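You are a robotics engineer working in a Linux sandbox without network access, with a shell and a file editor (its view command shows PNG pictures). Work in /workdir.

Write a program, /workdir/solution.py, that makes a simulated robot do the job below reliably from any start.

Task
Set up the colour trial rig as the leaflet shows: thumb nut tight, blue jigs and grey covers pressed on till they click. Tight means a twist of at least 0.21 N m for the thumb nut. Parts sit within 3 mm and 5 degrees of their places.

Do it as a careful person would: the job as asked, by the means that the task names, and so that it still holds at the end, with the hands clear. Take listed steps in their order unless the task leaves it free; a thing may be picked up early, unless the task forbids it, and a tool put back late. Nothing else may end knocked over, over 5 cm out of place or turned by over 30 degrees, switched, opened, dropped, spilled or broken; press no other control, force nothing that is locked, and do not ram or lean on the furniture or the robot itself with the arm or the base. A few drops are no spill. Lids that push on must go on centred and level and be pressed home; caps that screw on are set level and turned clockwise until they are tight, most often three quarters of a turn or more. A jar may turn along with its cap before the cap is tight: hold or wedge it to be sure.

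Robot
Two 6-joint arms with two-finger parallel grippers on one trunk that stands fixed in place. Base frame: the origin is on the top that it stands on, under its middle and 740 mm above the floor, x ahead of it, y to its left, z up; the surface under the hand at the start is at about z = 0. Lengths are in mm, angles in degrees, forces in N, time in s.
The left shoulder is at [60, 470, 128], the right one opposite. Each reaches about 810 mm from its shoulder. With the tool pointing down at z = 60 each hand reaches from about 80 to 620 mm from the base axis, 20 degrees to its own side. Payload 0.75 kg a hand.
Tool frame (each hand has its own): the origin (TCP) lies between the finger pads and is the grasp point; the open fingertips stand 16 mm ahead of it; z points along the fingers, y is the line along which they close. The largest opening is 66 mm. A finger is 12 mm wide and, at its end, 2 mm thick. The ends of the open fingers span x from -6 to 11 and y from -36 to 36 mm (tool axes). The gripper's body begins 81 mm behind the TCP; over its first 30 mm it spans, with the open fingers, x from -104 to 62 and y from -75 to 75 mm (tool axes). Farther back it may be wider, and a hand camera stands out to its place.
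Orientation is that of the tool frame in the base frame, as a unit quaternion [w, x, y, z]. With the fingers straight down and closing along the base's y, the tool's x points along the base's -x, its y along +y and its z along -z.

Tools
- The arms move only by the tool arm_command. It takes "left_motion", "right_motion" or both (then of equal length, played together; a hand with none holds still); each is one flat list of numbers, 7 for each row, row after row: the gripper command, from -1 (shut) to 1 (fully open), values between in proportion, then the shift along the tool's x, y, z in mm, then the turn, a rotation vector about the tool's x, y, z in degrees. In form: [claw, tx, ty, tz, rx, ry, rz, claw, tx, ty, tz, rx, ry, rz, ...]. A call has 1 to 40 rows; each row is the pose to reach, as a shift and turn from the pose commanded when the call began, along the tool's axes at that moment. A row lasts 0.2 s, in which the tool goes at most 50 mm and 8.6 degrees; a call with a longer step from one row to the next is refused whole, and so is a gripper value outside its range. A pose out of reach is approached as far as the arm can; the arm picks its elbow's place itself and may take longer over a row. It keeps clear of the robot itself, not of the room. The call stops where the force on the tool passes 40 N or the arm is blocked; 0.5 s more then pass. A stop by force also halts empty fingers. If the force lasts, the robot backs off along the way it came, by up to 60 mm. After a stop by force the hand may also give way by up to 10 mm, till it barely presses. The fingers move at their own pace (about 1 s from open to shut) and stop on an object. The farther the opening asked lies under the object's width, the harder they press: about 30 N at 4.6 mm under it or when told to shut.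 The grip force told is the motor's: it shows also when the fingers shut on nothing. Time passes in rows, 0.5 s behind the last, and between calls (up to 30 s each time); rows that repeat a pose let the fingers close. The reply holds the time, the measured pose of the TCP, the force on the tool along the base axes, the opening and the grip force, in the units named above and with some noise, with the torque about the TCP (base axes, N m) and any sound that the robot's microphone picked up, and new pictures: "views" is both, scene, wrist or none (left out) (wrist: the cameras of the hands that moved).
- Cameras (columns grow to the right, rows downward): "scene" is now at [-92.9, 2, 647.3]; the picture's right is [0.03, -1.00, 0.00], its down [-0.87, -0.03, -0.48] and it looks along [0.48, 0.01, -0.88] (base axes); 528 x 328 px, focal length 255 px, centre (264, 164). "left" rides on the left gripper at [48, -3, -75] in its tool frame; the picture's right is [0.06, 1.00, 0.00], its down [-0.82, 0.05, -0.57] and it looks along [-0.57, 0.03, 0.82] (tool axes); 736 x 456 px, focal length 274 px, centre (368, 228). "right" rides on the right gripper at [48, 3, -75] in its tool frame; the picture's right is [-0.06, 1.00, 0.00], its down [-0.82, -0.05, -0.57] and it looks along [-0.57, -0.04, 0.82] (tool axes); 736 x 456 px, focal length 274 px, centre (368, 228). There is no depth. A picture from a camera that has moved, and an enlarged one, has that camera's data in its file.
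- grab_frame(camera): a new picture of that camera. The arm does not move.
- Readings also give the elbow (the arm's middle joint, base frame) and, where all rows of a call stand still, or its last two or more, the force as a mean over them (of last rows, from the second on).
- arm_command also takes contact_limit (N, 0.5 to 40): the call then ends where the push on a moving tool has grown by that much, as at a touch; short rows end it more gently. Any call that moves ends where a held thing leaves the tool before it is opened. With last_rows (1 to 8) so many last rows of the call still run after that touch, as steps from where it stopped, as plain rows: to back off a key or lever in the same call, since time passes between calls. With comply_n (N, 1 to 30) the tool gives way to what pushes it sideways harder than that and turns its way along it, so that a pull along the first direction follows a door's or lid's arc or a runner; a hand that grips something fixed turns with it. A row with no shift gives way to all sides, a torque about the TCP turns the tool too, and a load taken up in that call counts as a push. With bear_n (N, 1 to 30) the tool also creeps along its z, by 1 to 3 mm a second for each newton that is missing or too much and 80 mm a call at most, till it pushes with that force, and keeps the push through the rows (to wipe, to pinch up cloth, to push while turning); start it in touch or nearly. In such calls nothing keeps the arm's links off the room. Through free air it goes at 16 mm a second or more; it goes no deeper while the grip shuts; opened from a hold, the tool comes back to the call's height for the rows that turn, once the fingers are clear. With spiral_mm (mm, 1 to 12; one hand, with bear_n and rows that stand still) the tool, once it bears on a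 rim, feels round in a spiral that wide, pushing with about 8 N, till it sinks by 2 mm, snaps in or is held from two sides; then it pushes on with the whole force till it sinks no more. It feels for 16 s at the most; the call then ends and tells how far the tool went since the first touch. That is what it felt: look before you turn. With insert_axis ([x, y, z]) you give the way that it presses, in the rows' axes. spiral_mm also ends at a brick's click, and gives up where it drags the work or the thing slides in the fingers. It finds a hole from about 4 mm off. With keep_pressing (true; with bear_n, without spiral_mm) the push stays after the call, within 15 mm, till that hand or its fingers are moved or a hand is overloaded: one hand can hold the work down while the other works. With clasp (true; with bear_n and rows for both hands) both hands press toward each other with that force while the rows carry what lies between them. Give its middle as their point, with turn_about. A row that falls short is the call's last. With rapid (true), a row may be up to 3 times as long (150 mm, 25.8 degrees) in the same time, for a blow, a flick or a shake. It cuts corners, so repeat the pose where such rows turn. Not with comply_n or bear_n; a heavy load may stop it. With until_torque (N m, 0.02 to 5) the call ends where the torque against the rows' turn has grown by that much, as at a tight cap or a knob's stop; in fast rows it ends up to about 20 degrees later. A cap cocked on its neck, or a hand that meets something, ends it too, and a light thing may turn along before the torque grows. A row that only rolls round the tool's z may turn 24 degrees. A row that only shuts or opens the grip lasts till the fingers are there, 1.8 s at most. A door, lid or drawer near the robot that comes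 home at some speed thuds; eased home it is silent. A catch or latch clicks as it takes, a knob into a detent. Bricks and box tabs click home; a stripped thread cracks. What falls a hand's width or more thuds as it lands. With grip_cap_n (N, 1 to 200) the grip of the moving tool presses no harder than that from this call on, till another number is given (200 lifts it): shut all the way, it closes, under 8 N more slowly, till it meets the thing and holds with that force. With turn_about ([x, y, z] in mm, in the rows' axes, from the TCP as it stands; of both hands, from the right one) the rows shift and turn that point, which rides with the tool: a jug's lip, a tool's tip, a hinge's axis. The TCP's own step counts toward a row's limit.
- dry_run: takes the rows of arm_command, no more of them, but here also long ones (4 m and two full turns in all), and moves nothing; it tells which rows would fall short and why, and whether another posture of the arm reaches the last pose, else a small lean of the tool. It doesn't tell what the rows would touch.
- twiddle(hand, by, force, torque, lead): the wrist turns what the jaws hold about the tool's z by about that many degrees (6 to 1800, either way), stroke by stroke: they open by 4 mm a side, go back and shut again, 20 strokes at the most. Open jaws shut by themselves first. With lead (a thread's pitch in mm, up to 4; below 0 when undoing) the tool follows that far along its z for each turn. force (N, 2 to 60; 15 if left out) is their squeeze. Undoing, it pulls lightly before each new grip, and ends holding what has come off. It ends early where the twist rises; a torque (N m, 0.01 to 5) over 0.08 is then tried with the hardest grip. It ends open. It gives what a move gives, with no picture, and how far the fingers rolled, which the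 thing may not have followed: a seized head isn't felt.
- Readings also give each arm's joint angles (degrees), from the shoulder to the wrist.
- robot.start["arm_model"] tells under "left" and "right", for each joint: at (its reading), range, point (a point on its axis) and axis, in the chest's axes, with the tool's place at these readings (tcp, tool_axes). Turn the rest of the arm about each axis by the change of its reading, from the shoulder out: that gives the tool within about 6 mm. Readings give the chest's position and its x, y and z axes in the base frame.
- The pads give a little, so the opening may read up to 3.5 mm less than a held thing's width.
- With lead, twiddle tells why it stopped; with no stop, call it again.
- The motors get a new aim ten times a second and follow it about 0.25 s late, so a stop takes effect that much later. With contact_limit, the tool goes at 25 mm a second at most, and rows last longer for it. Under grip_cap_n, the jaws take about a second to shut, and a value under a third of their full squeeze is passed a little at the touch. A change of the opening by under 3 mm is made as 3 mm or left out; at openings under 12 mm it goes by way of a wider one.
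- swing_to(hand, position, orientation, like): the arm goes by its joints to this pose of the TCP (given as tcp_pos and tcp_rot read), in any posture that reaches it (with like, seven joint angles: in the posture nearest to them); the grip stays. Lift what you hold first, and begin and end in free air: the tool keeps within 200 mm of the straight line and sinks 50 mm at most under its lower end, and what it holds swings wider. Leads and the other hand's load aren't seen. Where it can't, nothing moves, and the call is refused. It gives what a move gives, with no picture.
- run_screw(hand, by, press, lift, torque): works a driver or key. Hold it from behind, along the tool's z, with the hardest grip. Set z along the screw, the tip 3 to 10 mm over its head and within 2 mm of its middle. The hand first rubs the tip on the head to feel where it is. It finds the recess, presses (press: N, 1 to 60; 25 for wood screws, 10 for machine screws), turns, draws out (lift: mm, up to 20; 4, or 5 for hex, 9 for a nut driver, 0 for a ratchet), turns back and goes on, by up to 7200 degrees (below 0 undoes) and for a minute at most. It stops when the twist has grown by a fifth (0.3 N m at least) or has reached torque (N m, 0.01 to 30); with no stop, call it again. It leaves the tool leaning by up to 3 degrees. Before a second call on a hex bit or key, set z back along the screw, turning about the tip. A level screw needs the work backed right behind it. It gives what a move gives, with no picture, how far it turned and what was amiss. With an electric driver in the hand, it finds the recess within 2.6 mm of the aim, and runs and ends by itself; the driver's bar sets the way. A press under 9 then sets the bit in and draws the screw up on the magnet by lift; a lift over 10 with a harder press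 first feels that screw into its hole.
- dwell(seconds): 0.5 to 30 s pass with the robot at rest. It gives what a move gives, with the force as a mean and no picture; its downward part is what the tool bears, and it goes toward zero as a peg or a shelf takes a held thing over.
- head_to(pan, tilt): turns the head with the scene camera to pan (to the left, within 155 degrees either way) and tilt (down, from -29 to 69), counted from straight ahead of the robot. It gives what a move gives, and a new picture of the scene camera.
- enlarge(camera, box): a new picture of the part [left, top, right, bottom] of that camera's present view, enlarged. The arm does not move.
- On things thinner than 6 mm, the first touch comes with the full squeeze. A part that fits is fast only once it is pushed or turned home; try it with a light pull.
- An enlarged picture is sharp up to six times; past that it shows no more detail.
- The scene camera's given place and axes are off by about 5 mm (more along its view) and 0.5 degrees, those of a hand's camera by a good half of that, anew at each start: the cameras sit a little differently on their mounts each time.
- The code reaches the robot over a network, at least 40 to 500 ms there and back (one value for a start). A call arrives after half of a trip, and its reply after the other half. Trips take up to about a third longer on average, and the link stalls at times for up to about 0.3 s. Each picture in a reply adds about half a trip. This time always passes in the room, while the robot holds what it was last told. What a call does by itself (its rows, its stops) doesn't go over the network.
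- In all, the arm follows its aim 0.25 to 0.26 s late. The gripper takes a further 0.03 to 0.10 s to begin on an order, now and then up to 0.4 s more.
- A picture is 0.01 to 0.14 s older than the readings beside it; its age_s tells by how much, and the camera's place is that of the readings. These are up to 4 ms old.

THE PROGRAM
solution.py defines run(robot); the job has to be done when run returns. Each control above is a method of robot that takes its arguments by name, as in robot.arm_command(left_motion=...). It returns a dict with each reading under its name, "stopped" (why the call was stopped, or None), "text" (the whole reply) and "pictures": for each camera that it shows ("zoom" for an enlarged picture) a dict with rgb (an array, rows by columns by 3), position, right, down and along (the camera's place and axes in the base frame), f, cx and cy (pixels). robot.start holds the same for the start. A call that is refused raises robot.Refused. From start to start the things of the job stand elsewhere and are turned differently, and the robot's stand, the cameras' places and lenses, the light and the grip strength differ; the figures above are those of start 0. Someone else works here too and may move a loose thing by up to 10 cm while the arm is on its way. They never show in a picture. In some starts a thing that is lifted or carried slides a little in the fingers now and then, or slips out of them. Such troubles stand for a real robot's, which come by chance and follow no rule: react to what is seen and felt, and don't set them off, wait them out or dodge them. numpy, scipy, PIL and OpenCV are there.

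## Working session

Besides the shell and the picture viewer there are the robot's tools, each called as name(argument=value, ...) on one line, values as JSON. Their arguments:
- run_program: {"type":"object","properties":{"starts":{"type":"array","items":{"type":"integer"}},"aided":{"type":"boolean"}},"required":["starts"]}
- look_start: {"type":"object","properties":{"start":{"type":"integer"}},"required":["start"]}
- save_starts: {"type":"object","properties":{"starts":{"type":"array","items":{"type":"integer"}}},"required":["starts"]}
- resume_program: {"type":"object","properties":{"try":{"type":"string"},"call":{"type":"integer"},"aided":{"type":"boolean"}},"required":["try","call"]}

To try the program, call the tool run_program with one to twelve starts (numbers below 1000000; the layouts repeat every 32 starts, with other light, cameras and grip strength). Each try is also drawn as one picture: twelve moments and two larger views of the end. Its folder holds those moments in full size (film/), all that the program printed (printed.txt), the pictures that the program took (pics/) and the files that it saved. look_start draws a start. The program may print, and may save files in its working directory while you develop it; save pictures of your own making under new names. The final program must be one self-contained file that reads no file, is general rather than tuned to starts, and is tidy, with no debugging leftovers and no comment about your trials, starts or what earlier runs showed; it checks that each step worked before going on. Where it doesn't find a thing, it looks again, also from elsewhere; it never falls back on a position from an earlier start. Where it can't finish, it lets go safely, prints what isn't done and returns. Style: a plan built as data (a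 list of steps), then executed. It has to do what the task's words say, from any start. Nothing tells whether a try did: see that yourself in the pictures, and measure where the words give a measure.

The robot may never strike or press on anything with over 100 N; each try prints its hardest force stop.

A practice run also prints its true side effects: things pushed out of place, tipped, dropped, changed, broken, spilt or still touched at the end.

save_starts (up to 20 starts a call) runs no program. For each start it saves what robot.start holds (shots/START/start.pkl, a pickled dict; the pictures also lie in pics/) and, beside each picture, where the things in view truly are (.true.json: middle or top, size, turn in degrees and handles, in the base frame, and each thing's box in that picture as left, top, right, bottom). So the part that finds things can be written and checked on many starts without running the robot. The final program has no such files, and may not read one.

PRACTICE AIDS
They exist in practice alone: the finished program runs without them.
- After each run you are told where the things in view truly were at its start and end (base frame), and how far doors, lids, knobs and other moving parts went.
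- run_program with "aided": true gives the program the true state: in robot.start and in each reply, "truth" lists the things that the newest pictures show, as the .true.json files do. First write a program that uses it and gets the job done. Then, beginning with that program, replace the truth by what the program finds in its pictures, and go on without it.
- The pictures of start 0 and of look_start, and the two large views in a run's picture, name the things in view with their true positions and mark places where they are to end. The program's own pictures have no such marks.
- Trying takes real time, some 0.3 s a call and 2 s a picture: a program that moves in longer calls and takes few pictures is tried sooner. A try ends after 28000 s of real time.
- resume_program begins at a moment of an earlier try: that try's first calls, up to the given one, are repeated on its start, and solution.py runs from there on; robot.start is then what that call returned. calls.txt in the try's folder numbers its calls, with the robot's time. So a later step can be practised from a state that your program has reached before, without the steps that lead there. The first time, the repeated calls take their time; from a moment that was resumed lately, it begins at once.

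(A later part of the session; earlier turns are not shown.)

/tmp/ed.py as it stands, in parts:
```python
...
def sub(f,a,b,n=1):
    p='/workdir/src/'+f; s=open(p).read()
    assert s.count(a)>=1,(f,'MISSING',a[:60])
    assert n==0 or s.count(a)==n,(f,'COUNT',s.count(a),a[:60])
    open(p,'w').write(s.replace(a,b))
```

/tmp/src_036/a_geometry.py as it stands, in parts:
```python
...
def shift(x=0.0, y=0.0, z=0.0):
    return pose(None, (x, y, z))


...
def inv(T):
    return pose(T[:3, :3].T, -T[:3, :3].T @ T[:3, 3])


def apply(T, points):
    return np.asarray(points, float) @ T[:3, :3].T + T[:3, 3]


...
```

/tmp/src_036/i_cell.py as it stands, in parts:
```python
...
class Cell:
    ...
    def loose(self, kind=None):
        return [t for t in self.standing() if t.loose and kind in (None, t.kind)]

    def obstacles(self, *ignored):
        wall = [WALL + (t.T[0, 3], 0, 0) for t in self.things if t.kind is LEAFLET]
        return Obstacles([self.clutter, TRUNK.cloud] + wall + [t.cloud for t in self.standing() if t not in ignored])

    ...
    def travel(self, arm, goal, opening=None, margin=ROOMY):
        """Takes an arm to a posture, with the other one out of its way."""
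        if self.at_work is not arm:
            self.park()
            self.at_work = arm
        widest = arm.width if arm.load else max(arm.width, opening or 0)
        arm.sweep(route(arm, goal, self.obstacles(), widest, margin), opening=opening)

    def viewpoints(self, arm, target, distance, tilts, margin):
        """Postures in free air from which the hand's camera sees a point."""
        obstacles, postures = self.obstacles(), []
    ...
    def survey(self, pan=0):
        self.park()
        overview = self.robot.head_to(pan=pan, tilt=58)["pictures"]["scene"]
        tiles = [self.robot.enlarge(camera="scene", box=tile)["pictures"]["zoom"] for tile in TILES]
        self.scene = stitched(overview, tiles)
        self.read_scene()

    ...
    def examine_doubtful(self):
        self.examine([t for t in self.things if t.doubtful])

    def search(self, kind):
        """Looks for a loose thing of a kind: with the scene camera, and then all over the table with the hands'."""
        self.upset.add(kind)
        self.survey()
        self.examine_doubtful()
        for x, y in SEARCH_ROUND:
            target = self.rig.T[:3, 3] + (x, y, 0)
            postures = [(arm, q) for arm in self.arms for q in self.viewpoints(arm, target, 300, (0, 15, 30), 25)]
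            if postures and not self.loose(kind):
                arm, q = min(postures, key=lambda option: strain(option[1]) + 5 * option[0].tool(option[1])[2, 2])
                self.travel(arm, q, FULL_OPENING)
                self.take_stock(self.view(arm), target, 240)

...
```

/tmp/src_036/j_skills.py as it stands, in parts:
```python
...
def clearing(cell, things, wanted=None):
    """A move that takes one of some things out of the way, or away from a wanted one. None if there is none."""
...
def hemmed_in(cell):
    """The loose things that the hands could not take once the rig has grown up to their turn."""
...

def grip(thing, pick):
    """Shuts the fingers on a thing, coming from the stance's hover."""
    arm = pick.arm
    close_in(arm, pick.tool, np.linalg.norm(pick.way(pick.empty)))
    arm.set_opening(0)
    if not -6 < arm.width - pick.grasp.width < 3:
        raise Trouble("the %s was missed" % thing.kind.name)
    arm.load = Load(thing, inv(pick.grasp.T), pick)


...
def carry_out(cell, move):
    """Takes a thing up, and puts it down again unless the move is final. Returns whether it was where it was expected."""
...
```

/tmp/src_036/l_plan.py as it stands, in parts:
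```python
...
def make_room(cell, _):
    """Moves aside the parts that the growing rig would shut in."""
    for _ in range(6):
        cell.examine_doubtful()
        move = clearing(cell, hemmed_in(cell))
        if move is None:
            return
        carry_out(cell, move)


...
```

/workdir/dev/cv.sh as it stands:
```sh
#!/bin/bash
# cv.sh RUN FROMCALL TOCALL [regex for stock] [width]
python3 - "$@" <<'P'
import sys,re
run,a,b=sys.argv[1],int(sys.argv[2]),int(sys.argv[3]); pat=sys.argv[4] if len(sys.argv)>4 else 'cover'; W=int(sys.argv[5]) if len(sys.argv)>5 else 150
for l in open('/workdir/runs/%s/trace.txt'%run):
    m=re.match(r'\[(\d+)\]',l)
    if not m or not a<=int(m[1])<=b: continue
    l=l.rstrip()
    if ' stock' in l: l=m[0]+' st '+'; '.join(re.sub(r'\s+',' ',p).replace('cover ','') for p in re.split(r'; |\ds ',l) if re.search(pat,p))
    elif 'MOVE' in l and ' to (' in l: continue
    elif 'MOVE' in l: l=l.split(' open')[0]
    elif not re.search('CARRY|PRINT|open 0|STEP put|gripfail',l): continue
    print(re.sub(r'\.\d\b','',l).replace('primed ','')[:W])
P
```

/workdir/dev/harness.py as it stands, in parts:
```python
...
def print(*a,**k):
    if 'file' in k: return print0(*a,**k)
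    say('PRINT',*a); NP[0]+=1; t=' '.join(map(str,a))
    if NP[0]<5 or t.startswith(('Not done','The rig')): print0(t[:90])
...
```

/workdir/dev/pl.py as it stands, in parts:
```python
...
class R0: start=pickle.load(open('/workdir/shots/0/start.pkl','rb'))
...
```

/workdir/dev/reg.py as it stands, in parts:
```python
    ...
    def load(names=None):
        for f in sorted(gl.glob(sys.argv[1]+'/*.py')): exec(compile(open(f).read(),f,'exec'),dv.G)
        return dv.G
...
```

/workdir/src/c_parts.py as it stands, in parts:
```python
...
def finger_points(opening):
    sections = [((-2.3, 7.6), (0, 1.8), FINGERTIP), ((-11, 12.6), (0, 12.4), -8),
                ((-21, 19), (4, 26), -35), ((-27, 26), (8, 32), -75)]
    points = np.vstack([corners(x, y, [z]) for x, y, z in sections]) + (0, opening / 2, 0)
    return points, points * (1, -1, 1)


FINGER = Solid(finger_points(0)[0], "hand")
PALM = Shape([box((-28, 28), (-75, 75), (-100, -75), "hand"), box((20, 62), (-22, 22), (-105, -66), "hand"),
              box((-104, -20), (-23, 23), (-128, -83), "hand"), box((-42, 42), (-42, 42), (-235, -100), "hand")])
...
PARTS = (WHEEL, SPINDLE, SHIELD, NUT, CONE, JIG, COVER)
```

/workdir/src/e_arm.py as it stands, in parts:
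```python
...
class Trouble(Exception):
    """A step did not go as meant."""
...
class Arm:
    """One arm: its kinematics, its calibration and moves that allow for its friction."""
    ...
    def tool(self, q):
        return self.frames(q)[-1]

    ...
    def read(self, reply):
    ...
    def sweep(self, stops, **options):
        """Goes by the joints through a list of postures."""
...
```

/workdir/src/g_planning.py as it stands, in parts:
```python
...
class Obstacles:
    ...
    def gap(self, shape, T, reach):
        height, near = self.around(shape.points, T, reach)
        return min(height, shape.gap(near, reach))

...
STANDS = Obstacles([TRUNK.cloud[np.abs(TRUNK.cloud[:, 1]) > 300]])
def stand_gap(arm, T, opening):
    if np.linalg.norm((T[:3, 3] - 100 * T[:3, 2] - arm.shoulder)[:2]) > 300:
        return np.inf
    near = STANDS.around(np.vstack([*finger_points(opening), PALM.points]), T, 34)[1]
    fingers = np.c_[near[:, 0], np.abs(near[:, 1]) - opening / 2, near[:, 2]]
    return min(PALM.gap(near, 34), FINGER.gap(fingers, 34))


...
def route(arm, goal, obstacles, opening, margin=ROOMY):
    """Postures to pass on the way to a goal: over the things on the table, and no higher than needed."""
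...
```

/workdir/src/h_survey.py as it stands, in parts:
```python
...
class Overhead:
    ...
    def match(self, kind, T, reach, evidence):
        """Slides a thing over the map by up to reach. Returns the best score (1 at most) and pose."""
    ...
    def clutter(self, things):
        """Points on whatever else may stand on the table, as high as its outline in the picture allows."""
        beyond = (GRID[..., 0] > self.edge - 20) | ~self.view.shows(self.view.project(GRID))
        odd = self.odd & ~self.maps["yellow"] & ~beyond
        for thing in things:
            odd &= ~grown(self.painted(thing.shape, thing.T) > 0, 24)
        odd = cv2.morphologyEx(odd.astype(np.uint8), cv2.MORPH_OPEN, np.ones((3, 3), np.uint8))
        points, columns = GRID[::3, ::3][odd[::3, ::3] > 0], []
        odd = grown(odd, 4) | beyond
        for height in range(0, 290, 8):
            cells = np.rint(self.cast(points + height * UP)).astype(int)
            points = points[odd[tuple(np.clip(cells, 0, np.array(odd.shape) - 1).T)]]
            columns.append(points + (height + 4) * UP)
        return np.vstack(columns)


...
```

View /tmp/m1.png

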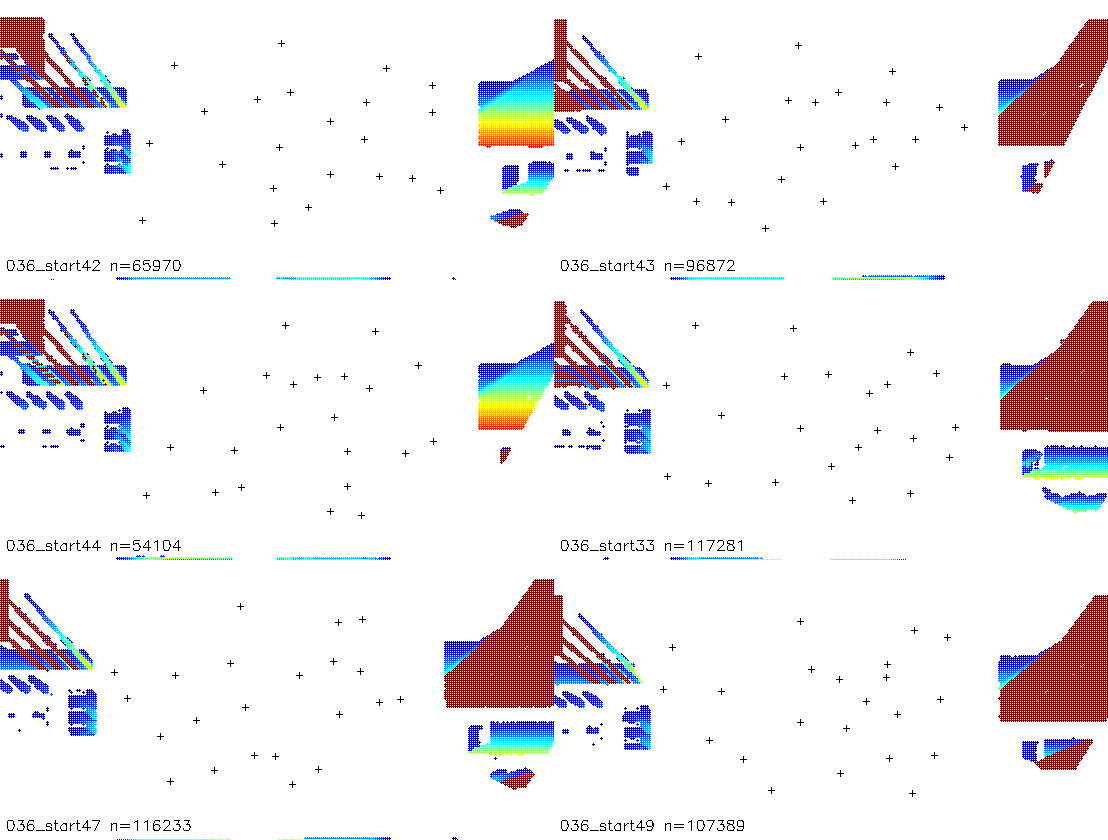

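```bash
cd /workdir; cat > /tmp/e1.py <<'E'
import sys; sys.path.insert(0,'/tmp')
from ed import sub
sub('h_survey.py',"range(0, 290, 8)","range(0, 270, 8)")
sub('i_cell.py',"""        arm.sweep(route(arm, goal, self.obstacles(), widest, margin), opening=opening)
""","""        arm.sweep(route(arm, goal, self.obstacles(), widest, margin), opening=opening)
        if np.linalg.norm((arm.pose - arm.tool(goal))[:3, 3]) > 20:
            raise Trouble("the %s arm has met something on its way" % arm.name)
""")
sub('i_cell.py',"""        \"\"\"Looks for a loose thing of a kind: with the scene camera, and then all over the table with the hands'.\"\"\"
        self.upset.add(kind)
        self.survey()
""","""        \"\"\"Looks for one more loose thing of a kind: with the scene camera, and then all over the table with the hands'.\"\"\"
        count = len(self.loose(kind))
        self.upset.add(kind)
        self.survey()
""")
sub('i_cell.py',"""            target = self.rig.T[:3, 3] + (x, y, 0)
            postures = [(arm, q) for arm in self.arms for q in self.viewpoints(arm, target, 300, (0, 15, 30), 25)]
            if postures and not self.loose(kind):
""","""            if len(self.loose(kind)) > count:
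                return
            target = self.rig.T[:3, 3] + (x, y, 0)
            postures = [(arm, q) for arm in self.arms for q in self.viewpoints(arm, target, 300, (0, 15, 30), 25)]
            if postures:
""")
sub('j_skills.py',"""    grip(thing, pick)
    cell.check_grip""","""    try:
        grip(thing, pick)
    except Trouble:
        cell.upset.add(thing.kind)
        raise
    cell.check_grip""")
sub('l_plan.py',"""    \"\"\"Moves aside the parts that the growing rig would shut in.\"\"\"
    for _ in range(6):
        cell.examine_doubtful()
        move = clearing(cell, hemmed_in(cell))
        if move is None:
            return
        carry_out(cell, move)
""","""    \"\"\"Looks for the parts that are missing, and moves aside those that the growing rig would shut in.\"\"\"
    sought = set()
    for _ in range(8):
        cell.examine_doubtful()
        for kind in PARTS:
            if len(cell.loose(kind)) < kind.count and kind not in sought:
                sought.add(kind)
                cell.search(kind)
        move = clearing(cell, hemmed_in(cell))
        if move is None:
            return
        carry_out(cell, move)
""")
E
python3 /tmp/e1.py; python3 dev/build.py all dev/harness.py; cat > /tmp/q4.py <<'E'
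import re,glob,numpy as np
pat=re.compile(r'\[(\d+)\]\s+([lr]) n=(\d+) to \[(.*?)\] err \[(.*?)\] (\S+)deg F \[(.*?)\] Mz \S+ w (\S+) ?(.*)')
for f in sorted(glob.glob('/workdir/runs/0[23]*/trace.txt')):
    for l in open(f):
        m=pat.match(l)
        if m and int(m[3])>=8 and np.linalg.norm(np.array(m[5].split(),float))>11: print(f.split('/')[-2],l.strip()[:140])
E
python3 /tmp/q4.py; for r in runs/036_*; do echo $r $(grep ' stock' $r/trace.txt | sed -n 2p | tr ';' '\n' | wc -l); done; cat dev/plan_all.py
```

```text
2547 lines
027_start0 [191]   l n=8 to [340.2  18.  113.1] err [ 1.4 -2.4 13.9] 1.6deg F [ 1. -3. 17.] Mz 0.13 w 26.2
028_start0 [381]   l n=22 to [386.5  67.  178.4] err [103.3 336.3 -63. ] 97.2deg F [-2.  1. -1.] Mz -0.05 w 0.0
028_start0 [530]   r n=8 to [373.  -22.7 195.4] err [-15.7   4.6 -13.4] 5.0deg F [-1. -2. -1.] Mz 0.03 w 38.0 (0, 0, -14)
028_start0 [531]   r n=10 to [373.  -22.7 195.4] err [-18.2   5.8 -18.5] 6.0deg F [1. 2. 1.] Mz -0.03 w 38.0 (0, 0, -17)
028_start0 [532]   r n=11 to [373.  -22.7 195.4] err [-22.2   6.  -26.1] 7.5deg F [-3. -5. -3.] Mz 0.01 w 38.0 (0, 0, -20)
028_start0 [533]   r n=14 to [373.  -22.7 195.4] err [-24.9   6.5 -35.8] 8.7deg F [-1. -2. -3.] Mz 0.00 w 38.0 (0, 0, -23)
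028_start0 [534]   r n=17 to [373.  -22.7 195.4] err [-28.    7.9 -45.7] 10.2deg F [ 3.  6. -1.] Mz 0.00 w 38.0 (0, 0, -26)
028_start0 [535]   r n=21 to [373.  -22.7 195.4] err [-31.8   8.3 -51.1] 11.6deg F [ 4.  7. -0.] Mz -0.02 w 38.0 (0, 0, -29)
028_start0 [536]   r n=23 to [373.  -22.7 195.4] err [-35.3   8.9 -55.9] 12.8deg F [ 3.  5. -2.] Mz 0.01 w 38.0 (0, 0, -32)
028_start0 [537]   r n=25 to [373.  -22.7 195.4] err [-38.8   9.1 -63.2] 14.3deg F [ 1.  2. -4.] Mz -0.02 w 38.0 (0, 0, -35)
028_start0 [538]   r n=27 to [373.  -22.7 195.4] err [-42.6   9.2 -67.2] 15.5deg F [ 1.  3. -3.] Mz 0.01 w 38.0 (0, 0, -38)
028_start0 [539]   r n=29 to [373.  -22.7 195.4] err [-46.7   9.9 -71.4] 16.6deg F [ 2.  3. -3.] Mz 0.03 w 38.0 (0, 0, -41)
028_start0 [634]   r n=36 to [ 340.6 -208.9   46.1] err [  45.3 -134.4   80.6] 105.5deg F [2. 0. 0.] Mz -0.01 w 0.0
028_start3 [519]   r n=8 to [375.7 -23.  197.4] err [-15.7   4.6 -14.6] 5.3deg F [-1. -1. -0.] Mz -0.01 w 38.4 (0, 0, -14)
028_start3 [520]   r n=10 to [375.7 -23.  197.4] err [-18.4   5.  -21. ] 6.4deg F [-2. -3. -2.] Mz 0.02 w 38.4 (0, 0, -17)
028_start3 [521]   r n=12 to [375.7 -23.  197.4] err [-22.    6.3 -30.5] 7.9deg F [-1. -2. -3.] Mz 0.01 w 38.4 (0, 0, -20)
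028_start3 [522]   r n=15 to [375.7 -23.  197.4] err [-24.9   7.7 -40.3] 9.3deg F [ 0.  1. -3.] Mz 0.00 w 38.4 (0, 0, -23)
028_start3 [523]   r n=18 to [375.7 -23.  197.4] err [-28.7   8.5 -46.1] 10.7deg F [ 3.  4. -1.] Mz -0.03 w 38.4 (0, 0, -26)
028_start3 [524]   r n=21 to [375.7 -23.  197.4] err [-31.6   8.9 -51.6] 11.8deg F [ 3.  6. -0.] Mz 0.00 w 38.4 (0, 0, -29)
028_start3 [525]   r n=23 to [375.7 -23.  197.4] err [-35.2   9.8 -57.1] 13.2deg F [ 5.  8. -0.] Mz -0.04 w 38.4 (0, 0, -32)
028_start3 [526]   r n=25 to [375.7 -23.  197.4] err [-39.1  10.  -64.3] 14.6deg F [ 2.  3. -3.] Mz -0.04 w 38.4 (0, 0, -35)
028_start3 [527]   r n=28 to [375.7 -23.  197.4] err [-42.1   9.4 -69.3] 15.7deg F [ 2.  4. -2.] Mz -0.03 w 38.4 (0, 0, -38)
028_start3 [528]   r n=30 to [375.7 -23.  197.4] err [-46.   10.8 -72. ] 16.9deg F [ 0.  1. -3.] Mz -0.03 w 38.4 (0, 0, -41)
028_start3 [840]   r n=46 to [ 332.  -279.6   42.9] err [ 18.1  14.  153.4] 1.6deg F [-1.  0.  2.] Mz -0.06 w 0.0
028_start4 [175]   l n=26 to [291.7 -25.1 117.5] err [ 75.7 434.5  59.6] 44.2deg F [-0. -1. -0.] Mz 0.00 w 0.0
028_start4 [581]   r n=8 to [369.2 -24.6 196.9] err [-15.2   4.5 -15.4] 5.2deg F [2. 4. 1.] Mz 0.02 w 38.1 (0, 0, -14)
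028_start4 [582]   r n=10 to [369.2 -24.6 196.9] err [-19.2   5.2 -16.3] 6.3deg F [-2. -2. -0.] Mz -0.04 w 38.1 (0, 0, -17)
028_start4 [583]   r n=11 to [369.2 -24.6 196.9] err [-21.6   6.1 -26.6] 7.5deg F [-2. -4. -3.] Mz 0.01 w 38.1 (0, 0, -20)
028_start4 [584]   r n=14 to [369.2 -24.6 196.9] err [-25.6   8.  -34.8] 9.1deg F [4. 8. 2.] Mz -0.03 w 38.1 (0, 0, -23)
028_start4 [585]   r n=17 to [369.2 -24.6 196.9] err [-27.8   8.7 -45.7] 10.6deg F [ 3.  5. -1.] Mz -0.02 w 38.1 (0, 0, -26)
028_start4 [586]   r n=21 to [369.2 -24.6 196.9] err [-32.6   8.7 -49.8] 11.9deg F [5. 9. 0.] Mz -0.02 w 38.1 (0, 0, -29)
028_start4 [587]   r n=23 to [369.2 -24.6 196.9] err [-36.2   8.4 -57.8] 13.2deg F [ 2.  3. -2.] Mz -0.03 w 38.1 (0, 0, -32)
028_start4 [588]   r n=25 to [369.2 -24.6 196.9] err [-39.2   9.4 -60.3] 14.4deg F [-1. -1. -4.] Mz 0.02 w 38.1 (0, 0, -35)
028_start4 [589]   r n=27 to [369.2 -24.6 196.9] err [-44.2  10.4 -66.3] 15.7deg F [ 1.  2. -3.] Mz 0.00 w 38.1 (0, 0, -38)
028_start4 [590]   r n=29 to [369.2 -24.6 196.9] err [-47.4  10.5 -71.9] 16.9deg F [ 2.  4. -2.] Mz -0.01 w 38.1 (0, 0, -41)
028_start4 [672]   r n=15 to [293.4 -24.  257.6] err [  0.7   2.7 -10.9] 1.4deg F [ 6. 11.  4.] Mz 0.03 w 38.2
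028_start5 [86]   l n=16 to [375.7  12.4 118.7] err [-225.9   30.9   19.6] 15.0deg F [-1.  1. -2.] Mz 0.02 w 0.0
028_start7 [585]   r n=8 to [375.  -27.3 194.4] err [-15.1   5.2 -13.6] 5.1deg F [1. 3. 1.] Mz -0.06 w 38.0 (0, 0, -14)
028_start7 [586]   r n=10 to [375.  -27.3 194.4] err [-18.2   5.  -19.8] 6.2deg F [-2. -3. -2.] Mz -0.05 w 38.0 (0, 0, -17)
028_start7 [587]   r n=12 to [375.  -27.3 194.4] err [-21.8   6.3 -27. ] 7.7deg F [ 0.  0. -1.] Mz -0.02 w 38.0 (0, 0, -20)
028_start7 [588]   r n=14 to [375.  -27.3 194.4] err [-24.2   6.8 -35.7] 9.0deg F [3. 5. 0.] Mz -0.02 w 38.0 (0, 0, -23)
028_start7 [589]   r n=17 to [375.  -27.3 194.4] err [-27.7   7.7 -45.7] 10.5deg F [-0. -1. -4.] Mz 0.03 w 38.0 (0, 0, -26)
028_start7 [590]   r n=20 to [375.  -27.3 194.4] err [-31.    7.5 -51.6] 11.7deg F [ 3.  5. -1.] Mz -0.02 w 38.0 (0, 0, -29)
028_start7 [591]   r n=23 to [375.  -27.3 194.4] err [-34.7   8.1 -57.4] 13.2deg F [ 0.  0. -3.] Mz 0.02 w 38.0 (0, 0, -32)
028_start7 [592]   r n=25 to [375.  -27.3 194.4] err [-38.4   9.2 -60.7] 14.2deg F [ 3.  5. -2.] Mz 0.03 w 38.0 (0, 0, -35)
028_start7 [593]   r n=27 to [375.  -27.3 194.4] err [-41.7   9.1 -64.6] 15.4deg F [-1. -2. -4.] Mz 0.01 w 38.0 (0, 0, -38)
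028_start7 [594]   r n=28 to [375.  -27.3 194.4] err [-45.9  10.  -72.2] 16.8deg F [ 1.  1. -3.] Mz 0.03 w 38.0 (0, 0, -41)
030_start11 [135]   l n=19 to [298.4  61.7 117.1] err [-69.  188.6  55.3] 9.0deg F [ 0.  0. -0.] Mz -0.01 w 0.0
030_start13 [107]   l n=19 to [296.2 -36.  116.1] err [  0.6 318.6  25.2] 14.3deg F [-1.  0. -2.] Mz -0.02 w 0.0
030_start13 [489]   r n=13 to [ 253.8 -519.    29.4] err [-11.1  13.1  28.5] 0.3deg F [0. 2. 4.] Mz -0.12 w 26.7
030_start13 [744]   r n=28 to [165.5 -32.8  79. ] err [ 15.  -12.2  84.1] 3.8deg F [ -4. -11.  -2.] Mz 0.01 w 39.5
030_start13 [761]   r n=28 to [165.5 -32.8  79. ] err [ 9.4 -8.  79.4] 2.4deg F [ -3. -12.  -2.] Mz 0.00 w 39.5
030_start13 [778]   r n=28 to [165.5 -32.8  79. ] err [ 16.5 -10.2  81.4] 3.9deg F [ -4. -11.  -4.] Mz -0.01 w 39.5
030_start13 [795]   r n=28 to [165.5 -32.8  79. ] err [ 16.9 -12.4  83.8] 4.1deg F [-4. -9. -2.] Mz 0.03 w 39.5
030_start13 [979]   r n=9 to [ 114.3 -335.7   32.2] err [-0.  -0.3 37.1] 0.2deg F [-0. -0.  3.] Mz -0.01 w 42.6
030_start13 [999]   r n=8 to [ 116.9 -338.5   32.5] err [ 0.8 -0.4 38.5] 0.3deg F [0. 1. 3.] Mz 0.01 w 42.6
030_start2 [621]   r n=32 to [ 340.3 -186.3   46.1] err [  6.8   7.3 109. ] 91.9deg F [3. 2. 2.] Mz 0.04 w 0.0
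030_start8 [650]   r n=8 to [ 133.4 -101.1   31.1] err [ 0.1  3.1 22.8] 1.2deg F [-0. -0.  3.] Mz 0.04 w 34.0
033_start1 [1360]   r n=28 to [ 211.5 -686.9   81.1] err [-16.4  -0.8  -3.6] 3.4deg F [-15.   2.  -3.] Mz -0.19 w 39.1
033_start10 [112]   r n=15 to [344.3 -79.5 151.3] err [-143.5   67.6  -20.1] 43.1deg F [-2. -3. -1.] Mz 0.01 w 0.0
033_start11 [305]   l n=11 to [397.5  97.8 178.5] err [  0.5   1.4 -34.9] 0.1deg F [ 3. -3.  0.] Mz 0.03 w 0.0
035_start3 [62]   l n=37 to [138.1 165.8  39. ] err [-63.2 -83.7  79.1] 169.8deg F [-1.  3. -0.] Mz 0.02 w 0.0
036_start40 [149]   r n=16 to [ 372.6 -122.   116. ] err [102.8 118.5  38.9] 2.2deg F [ -9. -10.  -3.] Mz -0.02 w 0.0
036_start40 [948]   r n=23 to [ 261.2 -272.8   46.6] err [-25.1  -6.2  67.7] 22.0deg F [ 1.  0. -0.] Mz -0.07 w 0.0
036_start42 [690]   r n=27 to [ 466.5 -608.8  144. ] err [-1.1 -0.5 23.7] 4.2deg F [-12.   7.  23.] Mz -0.36 w 39.4
036_start42 [692]   r n=31 to [ 451.7 -554.7   86.4] err [  8.9 -51.3  90.8] 135.3deg F [-6.  2. -3.] Mz -0.04 w 43.5
036_start45 [207]   l n=23 to [340.1 -74.9 138.9] err [ 96.9 414.7  -7.6] 74.6deg F [1. 0. 0.] Mz -0.01 w 0.0
036_start45 [425]   r n=32 to [387.3 -40.7 178.6] err [-142.2 -151.8  -64.1] 176.3deg F [-2. -1.  0.] Mz 0.00 w 0.0
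036_start45 [600]   r n=28 to [ 392.4 -126.2  168.1] err [ 135.4 -271.7  -19.8] 131.4deg F [-9. -1. -3.] Mz 0.04 w 0.0
036_start45 [913]   r n=12 to [ 114.1 -335.5   40.8] err [-7.1 -3.4 46.7] 0.3deg F [-0.  0.  4.] Mz -0.02 w 43.6
036_start45 [934]   r n=12 to [ 116.3 -339.5   40.8] err [-5.2 -3.1 42.4] 0.1deg F [ 0. -0.  4.] Mz -0.05 w 37.6
036_start45 [974]   r n=9 to [ 116.2 -334.8   39.5] err [-1.6 -1.2 34. ] 0.3deg F [0. 0. 3.] Mz 0.00 w 42.6
036_start45 [995]   r n=9 to [ 117.7 -339.    39.5] err [-0.3 -0.4 35.1] 0.7deg F [ 0. -0.  3.] Mz -0.06 w 36.6
036_start48 [673]   r n=27 to [ 141.2 -203.6   46.6] err [-45.2  -8.1  65.6] 30.7deg F [0. 1. 2.] Mz -0.04 w 0.0
runs/036_start33 19
runs/036_start34 19
runs/036_start40 19
runs/036_start41 19
runs/036_start42 19
runs/036_start43 19
runs/036_start44 19
runs/036_start45 19
runs/036_start46 19
runs/036_start47 19
runs/036_start48 19
runs/036_start49 19
"""plan_all.py KIND... : chains for dropped things at random places on the way to the rig"""
import sys; sys.path.insert(0,'/workdir/dev')
from pl import *
LAYS=pickle.load(open(sorted(glob.glob('/workdir/dev/layouts*.pkl'),key=os.path.getsize)[-1],'rb'))
def scene(n,seat_name):
    seats=make_seats(); c=Cell(R0,seats); c.things=[Thing(KINDS[k],T,1) for k,T in LAYS[n]]; c.rig=next(t for t in c.things if t.kind is BASE)
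    for a in c.arms: a.joints=c.parking(a)
    for s in seats:
        t=c.loose(s.kind)[0]
        if s.name==seat_name: return c,s,t
        t.T=c.rig.T@s.T; t.seat=s; s.thing=t
rng=np.random.default_rng(int(os.environ.get('SEED',0)))
for name in sys.argv[1:]:
    kind=next(k for k in PARTS if name in k.name)
    for tilt in kind.tilts:
        if os.environ.get('TILT') and tilt!=float(os.environ['TILT']): continue
        bad=0; N=int(os.environ.get('N',8)); steps=[]
        for i in range(N):
            n=list(LAYS)[rng.integers(len(LAYS))]; names=[s.name for s in make_seats() if s.kind is kind]; c,s,t=scene(n,names[-1])
            O=c.obstacles(t); a=t.middle*(1,1,0); G_=Ground(c.things)
            while True:
                p=a+(c.rig.middle*(1,1,0)-a)*rng.uniform(0,1)+rng.normal(0,35,3)*(1,1,0); T=shift(*p)@rz(rng.uniform(0,360))@toppled(tilt,kind.shape)
                T=shift(z=G_.under(p,-8))@T
                if kind.shape.gap(apply(inv(T),O.points[O.points[:,2]>G_.under(p,-8)+0.5]),5)>0.3: break
            t.T=T; r=chain(c,s,8); steps.append(r.count('|')+1)
            if 'FINAL' not in r: bad+=1; print('   lay',n,'at',(t.middle-c.rig.T[:3,3]).round(),'from',(apply(T,kind.shape.centre)-c.rig.T[:3,3]).round(),'abs',p[:2].round(),r[:110],flush=True)
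        print(kind.name,tilt,'bad',bad,'of',N,'moves',steps,flush=True)
```

```bash
cd /workdir; awk -F'[][]' '$2>=880 && $2<=1040' runs/036_start45/trace.txt | grep -E 'MOVE|CARRY|PRINT|!!|STEP|open 0' | cut -c1-230; bash dev/cv.sh 036_start45 880 915 cover | head -20
```

```text
[894] STEP press_home far right cover cpu 258
[903]   open 0.0 -> 23.6  30N moved [ 0.9 -0.6  0.1]
[904]    !! arm_command None {'heard': 'snap'} 
[907] STEP turn_round far right cover cpu 258
[908] STEP put_on near right cover cpu 259
[908] MOVE 1.6s primed cover [ 119. -337.   12.] right to (170.0 -219.5 8.7 | tilt 27.0 yaw 0.0) cost 11.3 grasp 11 open 37.99981655821364 37.99981655821364 [ 80. -48. 144.  -6.  79. -39.] [  75.   31.   99.  -12.  104. -102.]
[908] CARRY primed cover right grasp 11 (132.2 -328.7 12.4 | tilt 90.0 yaw -60.1) to (170.0 -219.5 8.7 | tilt 27.0 yaw 0.0)
[913]    !! arm_command None {} OOR
[913] PRINT Could not put on the near right cover: the right arm stopped: out of reach.
[929] STEP put_on near right cover cpu 269
[929] MOVE 1.7s primed cover [ 119. -335.   12.] right to (277.1 -286.6 8.7 | tilt 27.0 yaw -90.0) cost 12.5 grasp 10 open 43.99981655821364 37.99981655821364 [ 79. -49. 141.  -6.  82. 140.] [ 25.  30. 101.  21. 101. 109.]
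[929] CARRY primed cover right grasp 10 (132.7 -327.3 12.4 | tilt 89.9 yaw -59.9) to (277.1 -286.6 8.7 | tilt 27.0 yaw -90.0)
[934]    !! arm_command None {} OOR
[934] PRINT Could not put on the near right cover: the right arm stopped: out of reach.
[950] STEP put_on near right cover cpu 280
[950] MOVE 2.2s primed cover [ 119. -335.   12.] right to (173.6 -220.5 8.7 | tilt 27.0 yaw -30.0) cost 12.8 grasp 18 open 39.12274802365904 39.12274802365904 [103. -22. 146. -20.  72.  -5.] [ 74.  29. 100. -10. 101. -83.]
[950] CARRY primed cover right grasp 18 (132.6 -327.5 12.4 | tilt 89.9 yaw -60.0) to (173.6 -220.5 8.7 | tilt 27.0 yaw -30.0)
[954]    !! arm_command None {} OOR
[954] PRINT Could not put on the near right cover: the right arm stopped: out of reach.
[970] STEP put_on near right cover cpu 295
[970] MOVE 79.5s primed cover [ 118. -335.   13.] right to (177.8 -240.2 12.6 | tilt 90.0 yaw -150.0) cost 15.3 grasp 75 open 42.83010872535323 42.83010872535323 [ 70. -41. 143.  -1.  76. -50.] [ 67.  -3. 132.  -2.  52.  38.]
[970] CARRY primed cover right grasp 75 (131.5 -327.4 12.5 | tilt 89.9 yaw -59.8) to (177.8 -240.2 12.6 | tilt 90.0 yaw -150.0)
[974]    !! arm_command None {} OOR
[974] PRINT Could not put on the near right cover: the right arm stopped: out of reach.
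[990] STEP put_on near right cover cpu 386
[990] MOVE 65.6s primed cover [ 119. -336.   13.] right to (156.4 -218.8 12.6 | tilt 90.0 yaw 60.0) cost 15.9 grasp 72 open 42.83010872535323 42.83010872535323 [ 68. -41. 143.  -1.  76. 128.] [ 64.  -3. 133.   3.  50.   2.]
[990] CARRY primed cover right grasp 72 (132.7 -327.8 12.6 | tilt 90.0 yaw -59.9) to (156.4 -218.8 12.6 | tilt 90.0 yaw 60.0)
[995]    !! arm_command None {} OOR
[995] PRINT Could not put on the near right cover: the right arm stopped: out of reach.
[1011] STEP put_on near right cover cpu 462
[1011] MOVE 59.4s primed cover [ 118. -336.   13.] right to (165.7 -106.6 12.6 | tilt 90.0 yaw -90.0) cost 17.2 grasp 76 open 36.83010872535323 42.83010872535323 [ 89. -18. 141. -12.  74. -26.] [79. 26. 92. -6. 81. -9.]
[1011] CARRY primed cover right grasp 76 (132.0 -328.2 12.6 | tilt 90.0 yaw -60.0) to (165.7 -106.6 12.6 | tilt 90.0 yaw -90.0)
[1019]   open 0.0 -> 30.2  30N moved [ 0.2 -0.4 -0.1]
[1028] MOVE 3.5s primed cover [ 149. -107.   13.] right to (150.0 -100.8 4.7 | tilt 22.0 yaw 0.0) cost 6.8 grasp 9 open 40.58320137979413 40.58320137979413 [ 96.  11. 111. -31.  65.  21.] [  80.   39.   75.   -6.  103. -100.]
[1028] CARRY primed cover right grasp 9 (164.7 -107.5 12.6 | tilt 88.3 yaw -90.3) to (150.0 -100.8 4.7 | tilt 22.0 yaw 0.0)
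[1036]   open 0.0 -> 33.8  30N moved [-0.1  0.3 -0.2]
[903]   open 0 -> 23  30N moved [ 0 -0  0]
[908] STEP put_on near right cover cpu 259
[908] CARRY cover right grasp 11 (132 -328 12 | tilt 90 yaw -60) to (170 -219 8 | tilt 27 yaw 0)
[910] st 0.91 [ 119 -335 12] t90 d1
[913] PRINT Could not put on the near right cover: the right arm stopped: out of reach.
```

```bash
cd /workdir; cat dev/x_dry.py | head -40; grep -h "OOR" runs/0[23]*/trace.txt | wc -l; cat > /tmp/q5.py <<'E'
import sys,re; sys.path.insert(0,'/workdir/dev')
from pl import *
def feats(a,q,w):
    T=a.tool(q); near=STANDS.points; L=apply(inv(T),near)
    fg=FINGER.gap(np.c_[L[:,0],np.abs(L[:,1])-w/2,L[:,2]],200)
    ps=[s.gap(L,200) if hasattr(s,'gap') else 0 for s in PALM.solids]
    d=T[:3,3]-a.shoulder; W=T[:3,3]-199.7*T[:3,2]-a.shoulder
    return 'tcp r %.0f z %.0f | wrist r %.0f z %.0f | finger %.0f palm %s'%(np.hypot(*d[:2]),T[2,3],np.hypot(*W[:2]),W[2]+128,fg,np.round(ps))
for f in sorted(glob.glob('/workdir/runs/03*/trace.txt')):
    calls=[int(m) for m in re.findall(r'\[(\d+)\]\s+!! arm_command.*OOR',open(f).read())]
    if not calls: continue
    M=pickle.load(open(f.replace('trace.txt','mot.pkl'),'rb'))
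    for m in M:
        if m['call'] in calls:
            a=Arm(R0,m['arm']); print(f.split('/')[-2],m['call'],m['arm'][0],m['j'].round(),feats(a,m['j'],40))
E
python3 /tmp/q5.py
```

```text
import pickle
def run(robot):
    arms=[Arm(robot,'left'),Arm(robot,'right')]
    for arm in arms: arm.sweep([Cell.parking(arm)])
    rng=np.random.default_rng(int(abs(robot.start['right_tcp_pos'][0])*10)); out=[]; n=0
    ob=Obstacles([TRUNK.cloud])
    for arm in arms[::-1]:
      s=arm.side; arm.sweep([arm.solve(shift(260,-270*s,200)@rz(45*s)@DOWN)],opening=40); n=0
      while n<(900 if s>0 else 300):
        if n%2: a=rng.uniform(-60,150); p=arm.shoulder*(1,1,0)+rz(a*s)[:3,0]*rng.uniform(100,240)
        else: p=rz(s*rng.uniform(-110,70))[:3,0]*rng.uniform(60,240)
        p[2]=rng.uniform(15,120) if rng.random()<0.8 else rng.uniform(120,300)
        T=shift(*p)@rz(rng.uniform(0,360))@ry(rng.uniform(0,65))@rz(rng.uniform(0,360))@DOWN
        q=arm.solve(T)
        if q is None or ob.clearance(arm,q,40)<0 or abs(q[3])>90: continue
        rows=[]; last=np.zeros(3)
        for x in np.linspace(arm.q,q,13)[1:]:
            t=to_twist(inv(arm.command)@arm.tool(x)); a=np.linalg.norm(t[3:])
            t[3:]=min((t[3:]*(1+k*360/max(a,1e-6)) for k in (0,-1,1)),key=lambda v:np.linalg.norm(v-last)); last=t[3:].copy(); rows.append([0.2,*t])
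        try: r=robot.dry_run(**{arm.name+'_motion':np.ravel(rows).tolist()})
        except robot.Refused as e: continue
        n+=1; out.append((arm.name,q,r['text'],arm.q))
      arm.sweep([Cell.parking(arm)])
    pickle.dump(out,open('dry.pkl','wb'))
23
030_start12 143 l [  25.  -21.  154.   34.   65. -129.] tcp r 164 z 58 | wrist r 169 z 226 | finger 32 palm [20. 51. 57. 44.]
030_start12 584 r [ 40. -33. 160. -37.  50.   6.] tcp r 182 z 57 | wrist r 127 z 232 | finger 30 palm [19. 25. 69. 28.]
030_start12 604 r [ 39. -33. 160. -37.  50.   6.] tcp r 183 z 57 | wrist r 128 z 232 | finger 30 palm [20. 25. 69. 28.]
030_start12 624 r [ 40. -33. 160. -37.  49.   6.] tcp r 182 z 57 | wrist r 127 z 232 | finger 29 palm [19. 25. 69. 27.]
030_start12 644 r [ 40. -32. 160. -37.  50.   7.] tcp r 183 z 57 | wrist r 128 z 232 | finger 31 palm [20. 24. 69. 29.]
030_start13 469 r [  7. -26. 158. -35.  43. -95.] tcp r 197 z 44 | wrist r 145 z 224 | finger 39 palm [32. 73. 20. 33.]
030_start13 489 r [ 21. -32. 160. -43.  52. -79.] tcp r 188 z 64 | wrist r 129 z 230 | finger 31 palm [19. 59. 19. 28.]
030_start13 555 r [  -3.  -19.  156.  -25.   37. -112.] tcp r 203 z 24 | wrist r 165 z 215 | finger 45 palm [43. 80. 21. 39.]
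030_start13 744 r [ 71.  40.  45.   6. 126. -70.] tcp r 435 z 171 | wrist r 539 z 340 | finger 200 palm [200. 200. 200. 200.]
030_start13 761 r [ 71.  41.  45.   6. 126. -71.] tcp r 438 z 166 | wrist r 542 z 335 | finger 200 palm [200. 200. 200. 200.]
030_start13 778 r [ 71.  41.  45.   6. 126. -70.] tcp r 438 z 168 | wrist r 541 z 338 | finger 200 palm [200. 200. 200. 200.]
030_start13 795 r [ 71.  40.  45.   5. 125. -70.] tcp r 436 z 170 | wrist r 539 z 340 | finger 200 palm [200. 200. 200. 200.]
030_start13 979 r [ 67. -33. 151.  -2.  66. -49.] tcp r 138 z 72 | wrist r 151 z 271 | finger 24 palm [15. 38. 63. 26.]
030_start13 999 r [ 65. -34. 151.  -2.  66. 129.] tcp r 137 z 73 | wrist r 149 z 272 | finger 23 palm [15. 60. 38. 25.]
030_start13 1019 r [ 71. -27. 153.  -2.  57. -45.] tcp r 148 z 44 | wrist r 159 z 244 | finger 18 palm [23. 35. 56. 30.]
035_start3 122 l [81. 39. 76. 13. 91. 22.] tcp r 423 z 22 | wrist r 508 z 196 | finger 200 palm [200. 193. 200. 200.]
036_start45 508 r [  7. -26. 158. -35.  43. -96.] tcp r 196 z 44 | wrist r 144 z 224 | finger 40 palm [31. 72. 19. 33.]
036_start45 913 r [ 78. -42. 152.  -8.  68. -36.] tcp r 133 z 88 | wrist r 124 z 286 | finger 18 palm [11. 21. 58. 15.]
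036_start45 934 r [ 75. -43. 154.  -8.  67. 141.] tcp r 131 z 84 | wrist r 121 z 282 | finger 15 palm [ 6. 55. 20. 14.]
036_start45 954 r [100. -19. 150. -24.  68.  -2.] tcp r 148 z 56 | wrist r 184 z 232 | finger 25 palm [32. 28. 58. 37.]
036_start45 974 r [ 69. -35. 152.  -4.  66. -47.] tcp r 137 z 75 | wrist r 144 z 274 | finger 22 palm [13. 35. 62. 23.]
036_start45 995 r [ 67. -36. 152.  -3.  66. 131.] tcp r 135 z 76 | wrist r 142 z 275 | finger 20 palm [11. 58. 34. 21.]
```

```bash
cd /workdir; ls runs/*/dry.pkl; cat > /tmp/q6.py <<'E'
import sys,re,collections; sys.path.insert(0,'/workdir/dev')
from pl import *
D=sum([pickle.load(open(f,'rb')) for f in glob.glob('/workdir/runs/*/dry.pkl')],[])
print(len(D))
C=collections.Counter(re.sub(r'-?\d+\.?\d*','#',d[2])[:330] for d in D)
for k,v in C.most_common(8): print(v,repr(k))
E
python3 /tmp/q6.py
```

```text
runs/031_start0/dry.pkl
runs/032_start0/dry.pkl
runs/032_start1/dry.pkl
2460Traceback (most recent call last):
  File "/tmp/q6.py", line 5, in <module>
    C=collections.Counter(re.sub(r'-?\d+\.?\d*','#',d[2])[:330] for d in D)
    self.update(iterable, **kwds)
    ~~~~~~~~~~~^^^^^^^^^^^^^^^^^^
    _count_elements(self, iterable)
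    ~~~~~~~~~~~~~~~^^^^^^^^^^^^^^^^
  File "/tmp/q6.py", line 5, in <genexpr>
    C=collections.Counter(re.sub(r'-?\d+\.?\d*','#',d[2])[:330] for d in D)
                                                    ~^^^
IndexError: tuple index out of range
```

```bash
cd /workdir; cat > /tmp/q6.py <<'E'
import sys,re,collections; sys.path.insert(0,'/workdir/dev')
from pl import *
D=sum([pickle.load(open(f,'rb')) for f in glob.glob('/workdir/runs/032*/dry.pkl')],[])
print(len(D))
C=collections.Counter(re.sub(r'-?\d+\.?\d*','#',d[2])[:400] for d in D)
for k,v in C.most_common(12): print(v,repr(k))
E
python3 /tmp/q6.py
```

```text
2400
2226 'every row is in reach'
59 "right hand would fall short: row # (row #: the arm would meet the robot's body; short by # mm and # degrees; no clear posture reaches the last pose from here; it does with the tool turned by [#, #, #] degrees about the base axes)"
28 "right hand would fall short: row # (row #: the arm would meet the robot's body; short by # mm and # degrees; no clear posture reaches the last pose from here)"
23 "right hand would fall short: row #, # (row #: the arm would meet the robot's body; short by # mm and # degrees; no clear posture reaches the last pose from here)"
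20 "left hand would fall short: row # (row #: the arm would meet the robot's body; short by # mm and # degrees; no clear posture reaches the last pose from here; it does with the tool turned by [#, #, #] degrees about the base axes)"
13 "left hand would fall short: row #, # (row #: the arm would meet the robot's body; short by # mm and # degrees; no clear posture reaches the last pose from here)"
10 "right hand would fall short: row #, # (row #: the arm would meet the robot's body; short by # mm and # degrees; no clear posture reaches the last pose from here; it does with the tool turned by [#, #, #] degrees about the base axes)"
9 "left hand would fall short: row # (row #: the arm would meet the robot's body; short by # mm and # degrees; no clear posture reaches the last pose from here)"
2 "right hand would fall short: row #, # (row #: the arm would meet the robot's body; short by # mm and # degrees; another posture of the arm reaches the last pose)"
2 "right hand would fall short: row #, #, # (row #: the arm would meet the robot's body; short by # mm and # degrees; another posture of the arm reaches the last pose)"
2 "right hand would fall short: row #, #, # (row #: the arm would meet the robot's body; short by # mm and # degrees; no clear posture reaches the last pose from here)"
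2 "right hand would fall short: row #, #, #, # (row #: the arm would meet the robot's body; short by # mm and # degrees; another posture of the arm reaches the last pose)"
```

```bash
cd /workdir; cat > /tmp/q6.py <<'E'
import sys,re,collections; sys.path.insert(0,'/workdir/dev')
from pl import *
D=sum([pickle.load(open(f,'rb')) for f in glob.glob('/workdir/runs/032*/dry.pkl')],[])
A={n:Arm(R0,n) for n in('left','right')}
X=[]
for n,q,t,_ in D:
    a=A[n]; T=a.tool(q)
    if np.linalg.norm((T[:3,3]-a.shoulder)[:2])>245 or abs(T[1,3])<250: continue
    bad='fall short' in t and re.search(r'row [\d, ]*12',t) is not None; s=re.search(r'short by (\d+)',t)
    X.append((n,q,bad,int(s[1]) if s else 0,stand_gap(a,T,40)))
pickle.dump(X,open('/tmp/X.pkl','wb'))
g=np.array([x[4] for x in X]); b=np.array([x[2] for x in X])
for lo,hi in zip([-20,0,5,10,15,20,25,30,33.9],[0,5,10,15,20,25,30,33.9,1e9]): k=(g>=lo)&(g<hi); print(lo,hi,k.sum(),b[k].sum())
E
python3 /tmp/q6.py
```

```text
-20 0 0 0
0 5 17 16
5 10 76 46
10 15 88 48
15 20 73 25
20 25 80 14
25 30 63 11
30 33.9 45 3
33.9 1000000000.0 719 0
```

```bash
cd /workdir; cat > /tmp/q7.py <<'E'
import sys,re,collections; sys.path.insert(0,'/workdir/dev')
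from pl import *
from scipy.optimize import minimize, differential_evolution
X=pickle.load(open('/tmp/X.pkl','rb')); A={n:Arm(R0,n) for n in('left','right')}
X=[x for x in X if x[4]<34 or np.random.rand()<0.5]
Ts=np.array([shift(*-A[x[0]].shoulder*(1,1,0))@A[x[0]].tool(x[1]) for x in X]); b=np.array([x[2] for x in X]); print(len(X),b.sum())
def cyl(P,r,h):
    a=np.hypot(P[...,0],P[...,1])-r; c=P[...,2]-h
    return np.hypot(np.maximum(a,0),np.maximum(c,0))+np.minimum(np.maximum(a,c),0)
def box_(P,x0,x1,y,h):
    d=np.stack([np.maximum(x0-P[...,0],P[...,0]-x1),np.abs(P[...,1])-y,P[...,2]-h],-1)
    return np.linalg.norm(np.maximum(d,0),axis=-1)+np.minimum(d.max(-1),0)
def pts(L): return np.einsum('nij,kj->nki',Ts[:,:3,:3],np.array(L,float))+Ts[:,None,:3,3]
def grid(x,y,z): return [(a,c,d) for a in np.linspace(*x,3) for c in np.linspace(*y,5) for d in np.linspace(*z,3)]
groups=dict(fing=np.vstack(finger_points(40)),palm=grid((-28,28),(-75,75),(-100,-75)),cam=grid((20,62),(-22,22),(-105,-66)),back=grid((-104,-20),(-23,23),(-128,-83)),body=[(42*np.cos(a),42*np.sin(a),z) for a in np.arange(8)*np.pi/4 for z in range(-235,-99,27)])
P={k:pts(v) for k,v in groups.items()}
def score(p,mode):
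    if mode=='cyl': f=lambda Q:np.minimum(cyl(Q,p[0],p[1]),cyl(Q,p[2],p[3]))
    else: f=lambda Q:np.minimum(box_(Q,-200,p[0],p[9],p[1]),cyl(Q,p[2],p[3]))
    return np.min([f(P[k]).min(1)-m for k,m in zip(P,p[4:9])],0)
for mode in('cyl','box'):
    loss=lambda p:np.logaddexp(0,score(p,mode)*np.where(b,1,-1)/2).sum()
    r=differential_evolution(loss,[(60,150),(10,140),(30,110),(80,300)]+[(-20,40)]*5+[(50,130)],maxiter=40,popsize=8,seed=0,tol=1e-3)
    s=score(r.x,mode); print(mode,r.x.round(),r.fun,'wrong',((s<0)!=b).sum(),'refused max',np.sort(s[b])[-6:].round(),'ok min',np.sort(s[~b])[:6].round())
E
time python3 /tmp/q7.py
```

```text
810 163
cyl [119.  95.  72. 139.  -6. -13. -20.  -7.  -3.  97.] 200.50949472048137 wrong 42 refused max [22. 26. 29. 41. 42. 55.] ok min [-9. -8. -7. -7. -7. -5.]
box [ 60.  91. 110.  85.   3.  -4. -15.  -3.   3.  63.] 92.26525051856828 wrong 42 refused max [ 3.  4.  5.  6.  7. 13.] ok min [-8. -7. -6. -5. -5. -4.]
real	2m6.052s
user	2m10.716s
sys	0m0.115s
```

```bash
cd /workdir; cat > /tmp/q8.py <<'E'
exec(open('/tmp/q7.py').read().split('def score')[0])
def score(p):
    f=lambda Q:np.minimum(cyl(Q,p[0],p[1]),cyl(Q,p[2],p[3]))
    return np.min([f(P[k]).min(1)-m for k,m in zip(P,p[4:9])],0)
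loss=lambda p:np.logaddexp(0,score(p)*np.where(b,1,-1)/2).sum()
r=minimize(loss,[110,85,60,170,3,-4,-15,-3,3],method='Powell'); s=score(r.x); print(r.x.round(),r.fun,'wrong',((s<0)!=b).sum(),'refused max',np.sort(s[b])[-6:].round(),'ok min',np.sort(s[~b])[:6].round())
for i in np.argsort(-s*b)[:6]: print(s[i].round(),X[i][0],X[i][1].round(),X[i][3],Ts[i][:3,3].round(),Ts[i][:3,2].round(2))
s=score([110,85,52,170,0,0,0,0,0])
for lo,hi in zip([-99,-10,-5,0,3,6,10,15,20],[-10,-5,0,3,6,10,15,20,1e9]): k=(s>=lo)&(s<hi); print(lo,hi,k.sum(),b[k].sum())
E
time python3 /tmp/q8.py
```

```text
809 163
[111.  86.  63. 136.   2.  -5. -15.   1.   3.] 203.3349519391823 wrong 41 refused max [24. 26. 32. 41. 43. 55.] ok min [-9. -8. -8. -7. -7. -5.]
55.0 right [141.  -4. 138.   4.  67. -10.] 3 [-148.  105.   34.] [ 0.25 -0.27 -0.93]
43.0 right [149. -12. 141.  -1.  60. 169.] 13 [-169.  104.   46.] [ 0.15 -0.06 -0.99]
41.0 right [145.  -2. 140. -13.  64. 161.] 3 [-124.  136.   24.] [ 0.4  -0.04 -0.91]
32.0 right [152.  -8. 144.  -6.  49. -57.] 17 [-175.  111.   18.] [ 0.12  0.03 -0.99]
26.0 left [ 160.   -4.  150.  -49.   54. -164.] 9 [-129. -178.   27.] [ 0.32 -0.53 -0.79]
24.0 right [151. -35. 146.  -3.  70. 138.] 8 [-130.   82.  103.] [ 0.03  0.03 -1.  ]
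-99 -10 50 49
-10 -5 36 30
-5 0 62 50
0 3 28 14
3 6 27 9
6 10 54 4
10 15 49 1
15 20 59 0
20 1000000000.0 444 6
real	0m6.107s
user	0m6.185s
sys	0m0.087s
```

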